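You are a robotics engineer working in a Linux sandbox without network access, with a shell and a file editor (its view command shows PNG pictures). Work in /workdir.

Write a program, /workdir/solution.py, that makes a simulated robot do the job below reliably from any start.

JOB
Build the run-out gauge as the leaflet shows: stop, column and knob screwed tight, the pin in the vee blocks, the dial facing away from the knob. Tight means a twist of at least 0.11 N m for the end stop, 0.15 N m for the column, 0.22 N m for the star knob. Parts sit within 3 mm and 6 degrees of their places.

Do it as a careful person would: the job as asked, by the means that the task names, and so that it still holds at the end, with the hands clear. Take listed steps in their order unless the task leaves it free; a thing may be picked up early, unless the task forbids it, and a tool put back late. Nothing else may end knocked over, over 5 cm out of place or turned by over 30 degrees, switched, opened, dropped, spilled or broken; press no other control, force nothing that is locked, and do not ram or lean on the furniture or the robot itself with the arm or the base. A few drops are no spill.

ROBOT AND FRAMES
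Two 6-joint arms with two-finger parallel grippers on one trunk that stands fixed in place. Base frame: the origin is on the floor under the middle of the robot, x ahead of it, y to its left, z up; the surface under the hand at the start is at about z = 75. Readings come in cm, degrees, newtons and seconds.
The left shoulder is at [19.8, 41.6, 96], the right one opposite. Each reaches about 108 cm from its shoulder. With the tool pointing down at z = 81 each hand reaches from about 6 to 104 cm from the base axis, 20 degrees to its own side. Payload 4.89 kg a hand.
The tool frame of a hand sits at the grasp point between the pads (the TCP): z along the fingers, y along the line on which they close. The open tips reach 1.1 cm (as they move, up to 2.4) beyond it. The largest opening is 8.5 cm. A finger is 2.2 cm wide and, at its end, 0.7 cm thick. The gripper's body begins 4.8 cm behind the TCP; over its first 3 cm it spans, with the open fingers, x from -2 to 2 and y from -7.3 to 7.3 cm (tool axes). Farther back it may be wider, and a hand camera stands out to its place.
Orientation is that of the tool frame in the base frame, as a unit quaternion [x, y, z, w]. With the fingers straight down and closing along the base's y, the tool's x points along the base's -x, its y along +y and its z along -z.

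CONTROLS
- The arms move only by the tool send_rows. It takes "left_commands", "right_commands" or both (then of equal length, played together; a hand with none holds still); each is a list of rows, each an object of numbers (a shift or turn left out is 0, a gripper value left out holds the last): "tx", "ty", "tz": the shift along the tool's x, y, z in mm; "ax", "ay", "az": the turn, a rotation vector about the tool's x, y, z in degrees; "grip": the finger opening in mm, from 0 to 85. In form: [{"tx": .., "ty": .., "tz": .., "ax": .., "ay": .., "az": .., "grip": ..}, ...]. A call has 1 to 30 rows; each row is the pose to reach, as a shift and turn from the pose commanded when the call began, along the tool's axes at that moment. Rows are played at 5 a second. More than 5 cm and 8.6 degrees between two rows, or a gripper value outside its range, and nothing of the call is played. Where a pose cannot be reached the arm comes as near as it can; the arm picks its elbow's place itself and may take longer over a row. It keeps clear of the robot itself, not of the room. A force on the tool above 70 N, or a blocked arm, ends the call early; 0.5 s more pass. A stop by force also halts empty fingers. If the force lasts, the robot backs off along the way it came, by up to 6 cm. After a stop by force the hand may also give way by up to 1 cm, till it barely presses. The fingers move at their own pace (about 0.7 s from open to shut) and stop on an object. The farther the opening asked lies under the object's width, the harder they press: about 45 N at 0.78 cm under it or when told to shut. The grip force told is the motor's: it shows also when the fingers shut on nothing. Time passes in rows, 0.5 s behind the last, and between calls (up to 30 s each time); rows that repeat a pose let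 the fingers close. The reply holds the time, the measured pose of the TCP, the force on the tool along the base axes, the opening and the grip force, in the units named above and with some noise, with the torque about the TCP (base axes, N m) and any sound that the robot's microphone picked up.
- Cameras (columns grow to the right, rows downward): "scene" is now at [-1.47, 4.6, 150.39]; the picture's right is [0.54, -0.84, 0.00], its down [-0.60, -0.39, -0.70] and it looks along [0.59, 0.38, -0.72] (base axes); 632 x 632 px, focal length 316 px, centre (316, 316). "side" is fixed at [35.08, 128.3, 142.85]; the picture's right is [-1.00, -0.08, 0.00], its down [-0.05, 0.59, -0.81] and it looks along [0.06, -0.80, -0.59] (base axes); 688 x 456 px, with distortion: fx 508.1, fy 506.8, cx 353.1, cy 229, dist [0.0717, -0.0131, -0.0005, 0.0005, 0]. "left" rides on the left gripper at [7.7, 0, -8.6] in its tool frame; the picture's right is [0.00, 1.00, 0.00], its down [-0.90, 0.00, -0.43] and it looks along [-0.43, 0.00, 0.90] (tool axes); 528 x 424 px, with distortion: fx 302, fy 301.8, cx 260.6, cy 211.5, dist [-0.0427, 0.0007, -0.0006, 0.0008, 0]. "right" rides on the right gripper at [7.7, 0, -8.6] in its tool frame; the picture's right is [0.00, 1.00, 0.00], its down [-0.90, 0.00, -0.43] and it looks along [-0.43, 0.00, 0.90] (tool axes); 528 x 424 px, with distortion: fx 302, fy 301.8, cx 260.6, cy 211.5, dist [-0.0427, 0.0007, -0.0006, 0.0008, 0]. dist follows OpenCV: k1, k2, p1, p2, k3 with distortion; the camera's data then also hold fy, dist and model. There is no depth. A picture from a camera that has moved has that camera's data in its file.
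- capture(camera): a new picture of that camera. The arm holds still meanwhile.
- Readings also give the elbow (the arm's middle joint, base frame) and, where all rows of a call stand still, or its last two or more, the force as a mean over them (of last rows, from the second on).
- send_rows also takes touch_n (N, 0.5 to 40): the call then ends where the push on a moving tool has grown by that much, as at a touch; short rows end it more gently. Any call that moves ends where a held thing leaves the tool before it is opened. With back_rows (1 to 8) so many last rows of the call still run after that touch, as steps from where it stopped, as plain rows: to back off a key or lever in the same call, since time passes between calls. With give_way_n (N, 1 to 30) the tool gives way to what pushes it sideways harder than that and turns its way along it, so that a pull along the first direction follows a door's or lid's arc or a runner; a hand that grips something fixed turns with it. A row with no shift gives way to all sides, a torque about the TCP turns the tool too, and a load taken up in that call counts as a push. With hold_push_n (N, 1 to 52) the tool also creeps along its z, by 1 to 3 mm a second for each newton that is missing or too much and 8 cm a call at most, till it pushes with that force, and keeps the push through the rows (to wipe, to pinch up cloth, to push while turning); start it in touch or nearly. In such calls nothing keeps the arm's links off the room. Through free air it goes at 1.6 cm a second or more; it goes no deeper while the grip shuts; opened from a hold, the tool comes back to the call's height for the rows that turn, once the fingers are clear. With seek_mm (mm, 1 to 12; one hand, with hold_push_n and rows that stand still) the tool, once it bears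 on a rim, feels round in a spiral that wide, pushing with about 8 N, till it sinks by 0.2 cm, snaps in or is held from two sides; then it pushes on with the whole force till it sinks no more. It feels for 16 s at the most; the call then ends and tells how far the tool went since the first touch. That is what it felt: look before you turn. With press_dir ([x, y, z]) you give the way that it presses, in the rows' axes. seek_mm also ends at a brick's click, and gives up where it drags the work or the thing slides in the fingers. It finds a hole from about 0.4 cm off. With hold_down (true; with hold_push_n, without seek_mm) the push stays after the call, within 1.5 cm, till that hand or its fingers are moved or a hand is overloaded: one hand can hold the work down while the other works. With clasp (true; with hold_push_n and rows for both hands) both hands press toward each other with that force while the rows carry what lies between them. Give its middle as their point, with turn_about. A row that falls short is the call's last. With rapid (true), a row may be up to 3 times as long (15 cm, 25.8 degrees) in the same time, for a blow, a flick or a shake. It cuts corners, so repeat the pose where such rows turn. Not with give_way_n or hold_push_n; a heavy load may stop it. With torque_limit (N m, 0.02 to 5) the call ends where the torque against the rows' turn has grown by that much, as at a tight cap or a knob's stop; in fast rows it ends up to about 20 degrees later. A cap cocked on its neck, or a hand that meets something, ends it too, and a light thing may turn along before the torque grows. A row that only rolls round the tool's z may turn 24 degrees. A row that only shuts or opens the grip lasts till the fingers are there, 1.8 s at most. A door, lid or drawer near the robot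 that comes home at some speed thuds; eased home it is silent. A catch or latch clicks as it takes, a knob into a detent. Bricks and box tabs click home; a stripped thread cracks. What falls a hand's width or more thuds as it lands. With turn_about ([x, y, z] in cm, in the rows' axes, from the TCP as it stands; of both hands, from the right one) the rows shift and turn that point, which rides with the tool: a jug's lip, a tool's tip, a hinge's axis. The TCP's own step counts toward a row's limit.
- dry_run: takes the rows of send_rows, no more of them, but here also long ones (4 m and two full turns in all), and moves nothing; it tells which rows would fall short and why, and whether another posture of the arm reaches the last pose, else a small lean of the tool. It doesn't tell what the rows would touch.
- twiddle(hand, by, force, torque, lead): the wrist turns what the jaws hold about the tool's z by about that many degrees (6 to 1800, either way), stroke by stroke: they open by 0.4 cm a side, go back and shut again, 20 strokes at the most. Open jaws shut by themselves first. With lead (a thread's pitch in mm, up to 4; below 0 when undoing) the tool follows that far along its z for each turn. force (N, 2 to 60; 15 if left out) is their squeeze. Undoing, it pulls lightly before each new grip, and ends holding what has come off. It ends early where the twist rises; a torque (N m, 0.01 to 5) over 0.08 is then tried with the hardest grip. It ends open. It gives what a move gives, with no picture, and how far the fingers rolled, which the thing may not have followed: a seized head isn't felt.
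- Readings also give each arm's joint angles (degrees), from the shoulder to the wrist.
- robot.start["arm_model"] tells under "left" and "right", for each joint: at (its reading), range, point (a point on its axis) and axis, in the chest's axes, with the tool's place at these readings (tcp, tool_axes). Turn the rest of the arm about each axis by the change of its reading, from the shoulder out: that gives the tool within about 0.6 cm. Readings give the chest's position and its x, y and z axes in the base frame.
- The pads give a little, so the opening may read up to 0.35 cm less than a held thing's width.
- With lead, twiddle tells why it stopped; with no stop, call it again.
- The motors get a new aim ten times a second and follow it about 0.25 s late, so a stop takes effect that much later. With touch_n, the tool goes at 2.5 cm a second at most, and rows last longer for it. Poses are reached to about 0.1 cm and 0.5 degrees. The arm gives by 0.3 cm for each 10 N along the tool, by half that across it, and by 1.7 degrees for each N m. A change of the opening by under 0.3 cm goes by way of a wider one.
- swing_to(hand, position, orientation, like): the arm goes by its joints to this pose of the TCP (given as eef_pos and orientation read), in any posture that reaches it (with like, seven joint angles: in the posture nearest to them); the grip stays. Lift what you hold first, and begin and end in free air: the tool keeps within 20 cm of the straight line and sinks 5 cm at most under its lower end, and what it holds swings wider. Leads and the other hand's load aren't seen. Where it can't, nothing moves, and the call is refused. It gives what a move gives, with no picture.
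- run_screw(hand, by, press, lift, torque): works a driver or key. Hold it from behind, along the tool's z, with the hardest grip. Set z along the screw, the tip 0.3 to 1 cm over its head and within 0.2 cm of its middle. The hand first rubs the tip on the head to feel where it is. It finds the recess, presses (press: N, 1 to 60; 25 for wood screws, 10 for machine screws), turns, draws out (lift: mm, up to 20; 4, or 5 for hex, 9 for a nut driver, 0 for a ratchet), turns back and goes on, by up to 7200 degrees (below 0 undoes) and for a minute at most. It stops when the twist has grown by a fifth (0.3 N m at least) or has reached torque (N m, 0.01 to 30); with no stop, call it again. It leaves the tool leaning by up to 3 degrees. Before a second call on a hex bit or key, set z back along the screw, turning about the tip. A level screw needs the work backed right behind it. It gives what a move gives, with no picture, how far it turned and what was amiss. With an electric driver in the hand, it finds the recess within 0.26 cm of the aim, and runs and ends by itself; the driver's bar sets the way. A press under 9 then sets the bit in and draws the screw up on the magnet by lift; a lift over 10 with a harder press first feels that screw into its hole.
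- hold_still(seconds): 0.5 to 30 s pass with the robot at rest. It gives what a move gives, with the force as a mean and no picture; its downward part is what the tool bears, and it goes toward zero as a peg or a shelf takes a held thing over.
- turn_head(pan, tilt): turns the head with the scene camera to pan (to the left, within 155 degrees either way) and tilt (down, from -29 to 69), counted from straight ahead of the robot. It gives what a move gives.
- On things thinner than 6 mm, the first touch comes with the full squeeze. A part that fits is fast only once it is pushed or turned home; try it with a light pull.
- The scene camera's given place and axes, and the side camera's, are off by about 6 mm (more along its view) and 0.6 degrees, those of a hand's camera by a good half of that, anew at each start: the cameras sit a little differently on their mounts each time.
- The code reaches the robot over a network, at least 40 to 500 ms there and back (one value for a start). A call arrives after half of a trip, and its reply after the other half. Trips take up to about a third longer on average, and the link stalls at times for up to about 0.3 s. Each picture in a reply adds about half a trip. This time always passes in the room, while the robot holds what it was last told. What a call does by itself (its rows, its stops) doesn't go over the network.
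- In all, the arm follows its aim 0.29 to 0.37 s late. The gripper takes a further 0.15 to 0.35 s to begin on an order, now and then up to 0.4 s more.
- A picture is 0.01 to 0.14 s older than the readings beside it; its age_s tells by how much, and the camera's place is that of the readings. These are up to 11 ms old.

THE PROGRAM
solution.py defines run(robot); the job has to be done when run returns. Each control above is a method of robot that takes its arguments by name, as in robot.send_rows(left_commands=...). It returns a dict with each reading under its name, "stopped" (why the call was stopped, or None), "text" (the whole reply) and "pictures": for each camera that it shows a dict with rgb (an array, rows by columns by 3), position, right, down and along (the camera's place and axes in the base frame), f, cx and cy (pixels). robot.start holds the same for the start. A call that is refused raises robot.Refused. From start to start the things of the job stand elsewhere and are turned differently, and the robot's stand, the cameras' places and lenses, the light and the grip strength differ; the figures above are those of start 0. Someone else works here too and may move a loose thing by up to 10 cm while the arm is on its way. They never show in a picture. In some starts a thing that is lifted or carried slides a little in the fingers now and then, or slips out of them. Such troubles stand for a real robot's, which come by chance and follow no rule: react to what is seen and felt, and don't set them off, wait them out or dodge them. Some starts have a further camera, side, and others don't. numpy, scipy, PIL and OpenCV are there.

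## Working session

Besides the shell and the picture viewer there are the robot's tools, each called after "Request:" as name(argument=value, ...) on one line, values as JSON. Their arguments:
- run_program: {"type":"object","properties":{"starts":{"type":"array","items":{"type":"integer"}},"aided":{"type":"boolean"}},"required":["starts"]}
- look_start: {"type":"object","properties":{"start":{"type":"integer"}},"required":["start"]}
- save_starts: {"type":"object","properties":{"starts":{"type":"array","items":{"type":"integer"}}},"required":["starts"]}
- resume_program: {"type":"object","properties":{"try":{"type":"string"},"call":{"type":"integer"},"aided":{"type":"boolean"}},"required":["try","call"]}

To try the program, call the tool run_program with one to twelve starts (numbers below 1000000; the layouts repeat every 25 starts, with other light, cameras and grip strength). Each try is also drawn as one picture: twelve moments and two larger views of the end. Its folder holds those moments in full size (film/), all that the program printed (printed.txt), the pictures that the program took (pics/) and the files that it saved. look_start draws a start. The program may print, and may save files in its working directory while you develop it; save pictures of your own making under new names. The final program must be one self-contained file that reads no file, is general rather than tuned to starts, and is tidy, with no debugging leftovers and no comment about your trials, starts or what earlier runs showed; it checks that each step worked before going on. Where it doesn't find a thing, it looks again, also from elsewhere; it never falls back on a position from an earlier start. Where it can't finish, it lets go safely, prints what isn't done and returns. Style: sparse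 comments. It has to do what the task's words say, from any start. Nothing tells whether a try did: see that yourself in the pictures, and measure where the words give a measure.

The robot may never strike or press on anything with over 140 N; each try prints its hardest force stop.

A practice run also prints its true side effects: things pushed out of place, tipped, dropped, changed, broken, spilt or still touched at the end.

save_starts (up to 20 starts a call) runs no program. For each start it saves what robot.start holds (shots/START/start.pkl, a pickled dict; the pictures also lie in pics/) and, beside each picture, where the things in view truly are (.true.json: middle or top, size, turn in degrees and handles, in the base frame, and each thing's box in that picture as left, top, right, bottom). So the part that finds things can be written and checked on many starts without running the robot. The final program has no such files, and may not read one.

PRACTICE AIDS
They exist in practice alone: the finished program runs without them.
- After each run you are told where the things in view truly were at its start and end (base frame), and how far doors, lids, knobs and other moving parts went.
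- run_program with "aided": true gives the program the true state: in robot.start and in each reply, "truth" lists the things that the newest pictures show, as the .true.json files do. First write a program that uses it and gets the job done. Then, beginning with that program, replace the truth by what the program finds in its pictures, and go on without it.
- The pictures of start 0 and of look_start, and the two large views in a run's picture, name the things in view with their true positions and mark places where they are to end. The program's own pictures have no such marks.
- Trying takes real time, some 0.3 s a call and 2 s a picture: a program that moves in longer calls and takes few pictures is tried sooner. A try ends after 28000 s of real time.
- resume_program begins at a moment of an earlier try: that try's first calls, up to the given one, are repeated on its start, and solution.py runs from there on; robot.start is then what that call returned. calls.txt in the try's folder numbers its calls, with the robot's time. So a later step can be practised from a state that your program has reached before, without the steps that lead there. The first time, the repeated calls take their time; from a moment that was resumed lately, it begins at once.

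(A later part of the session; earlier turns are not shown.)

View /workdir/pics/end163.png

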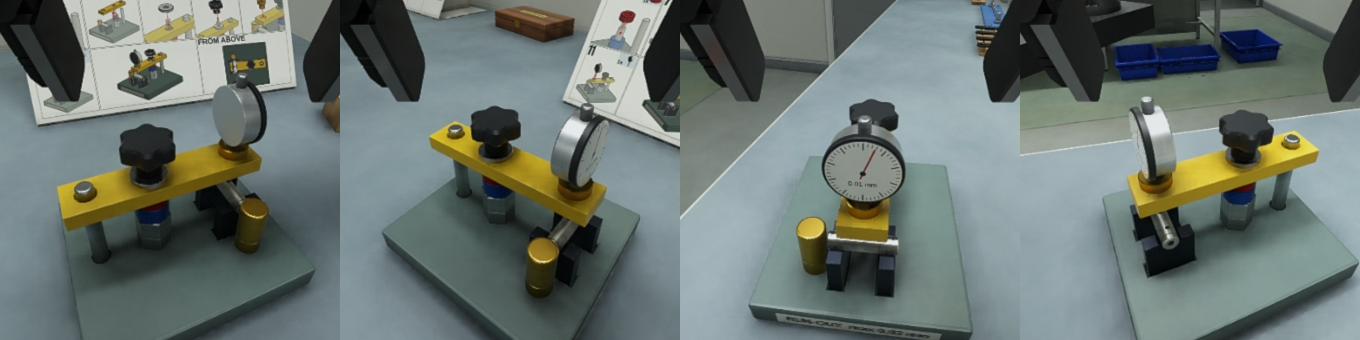

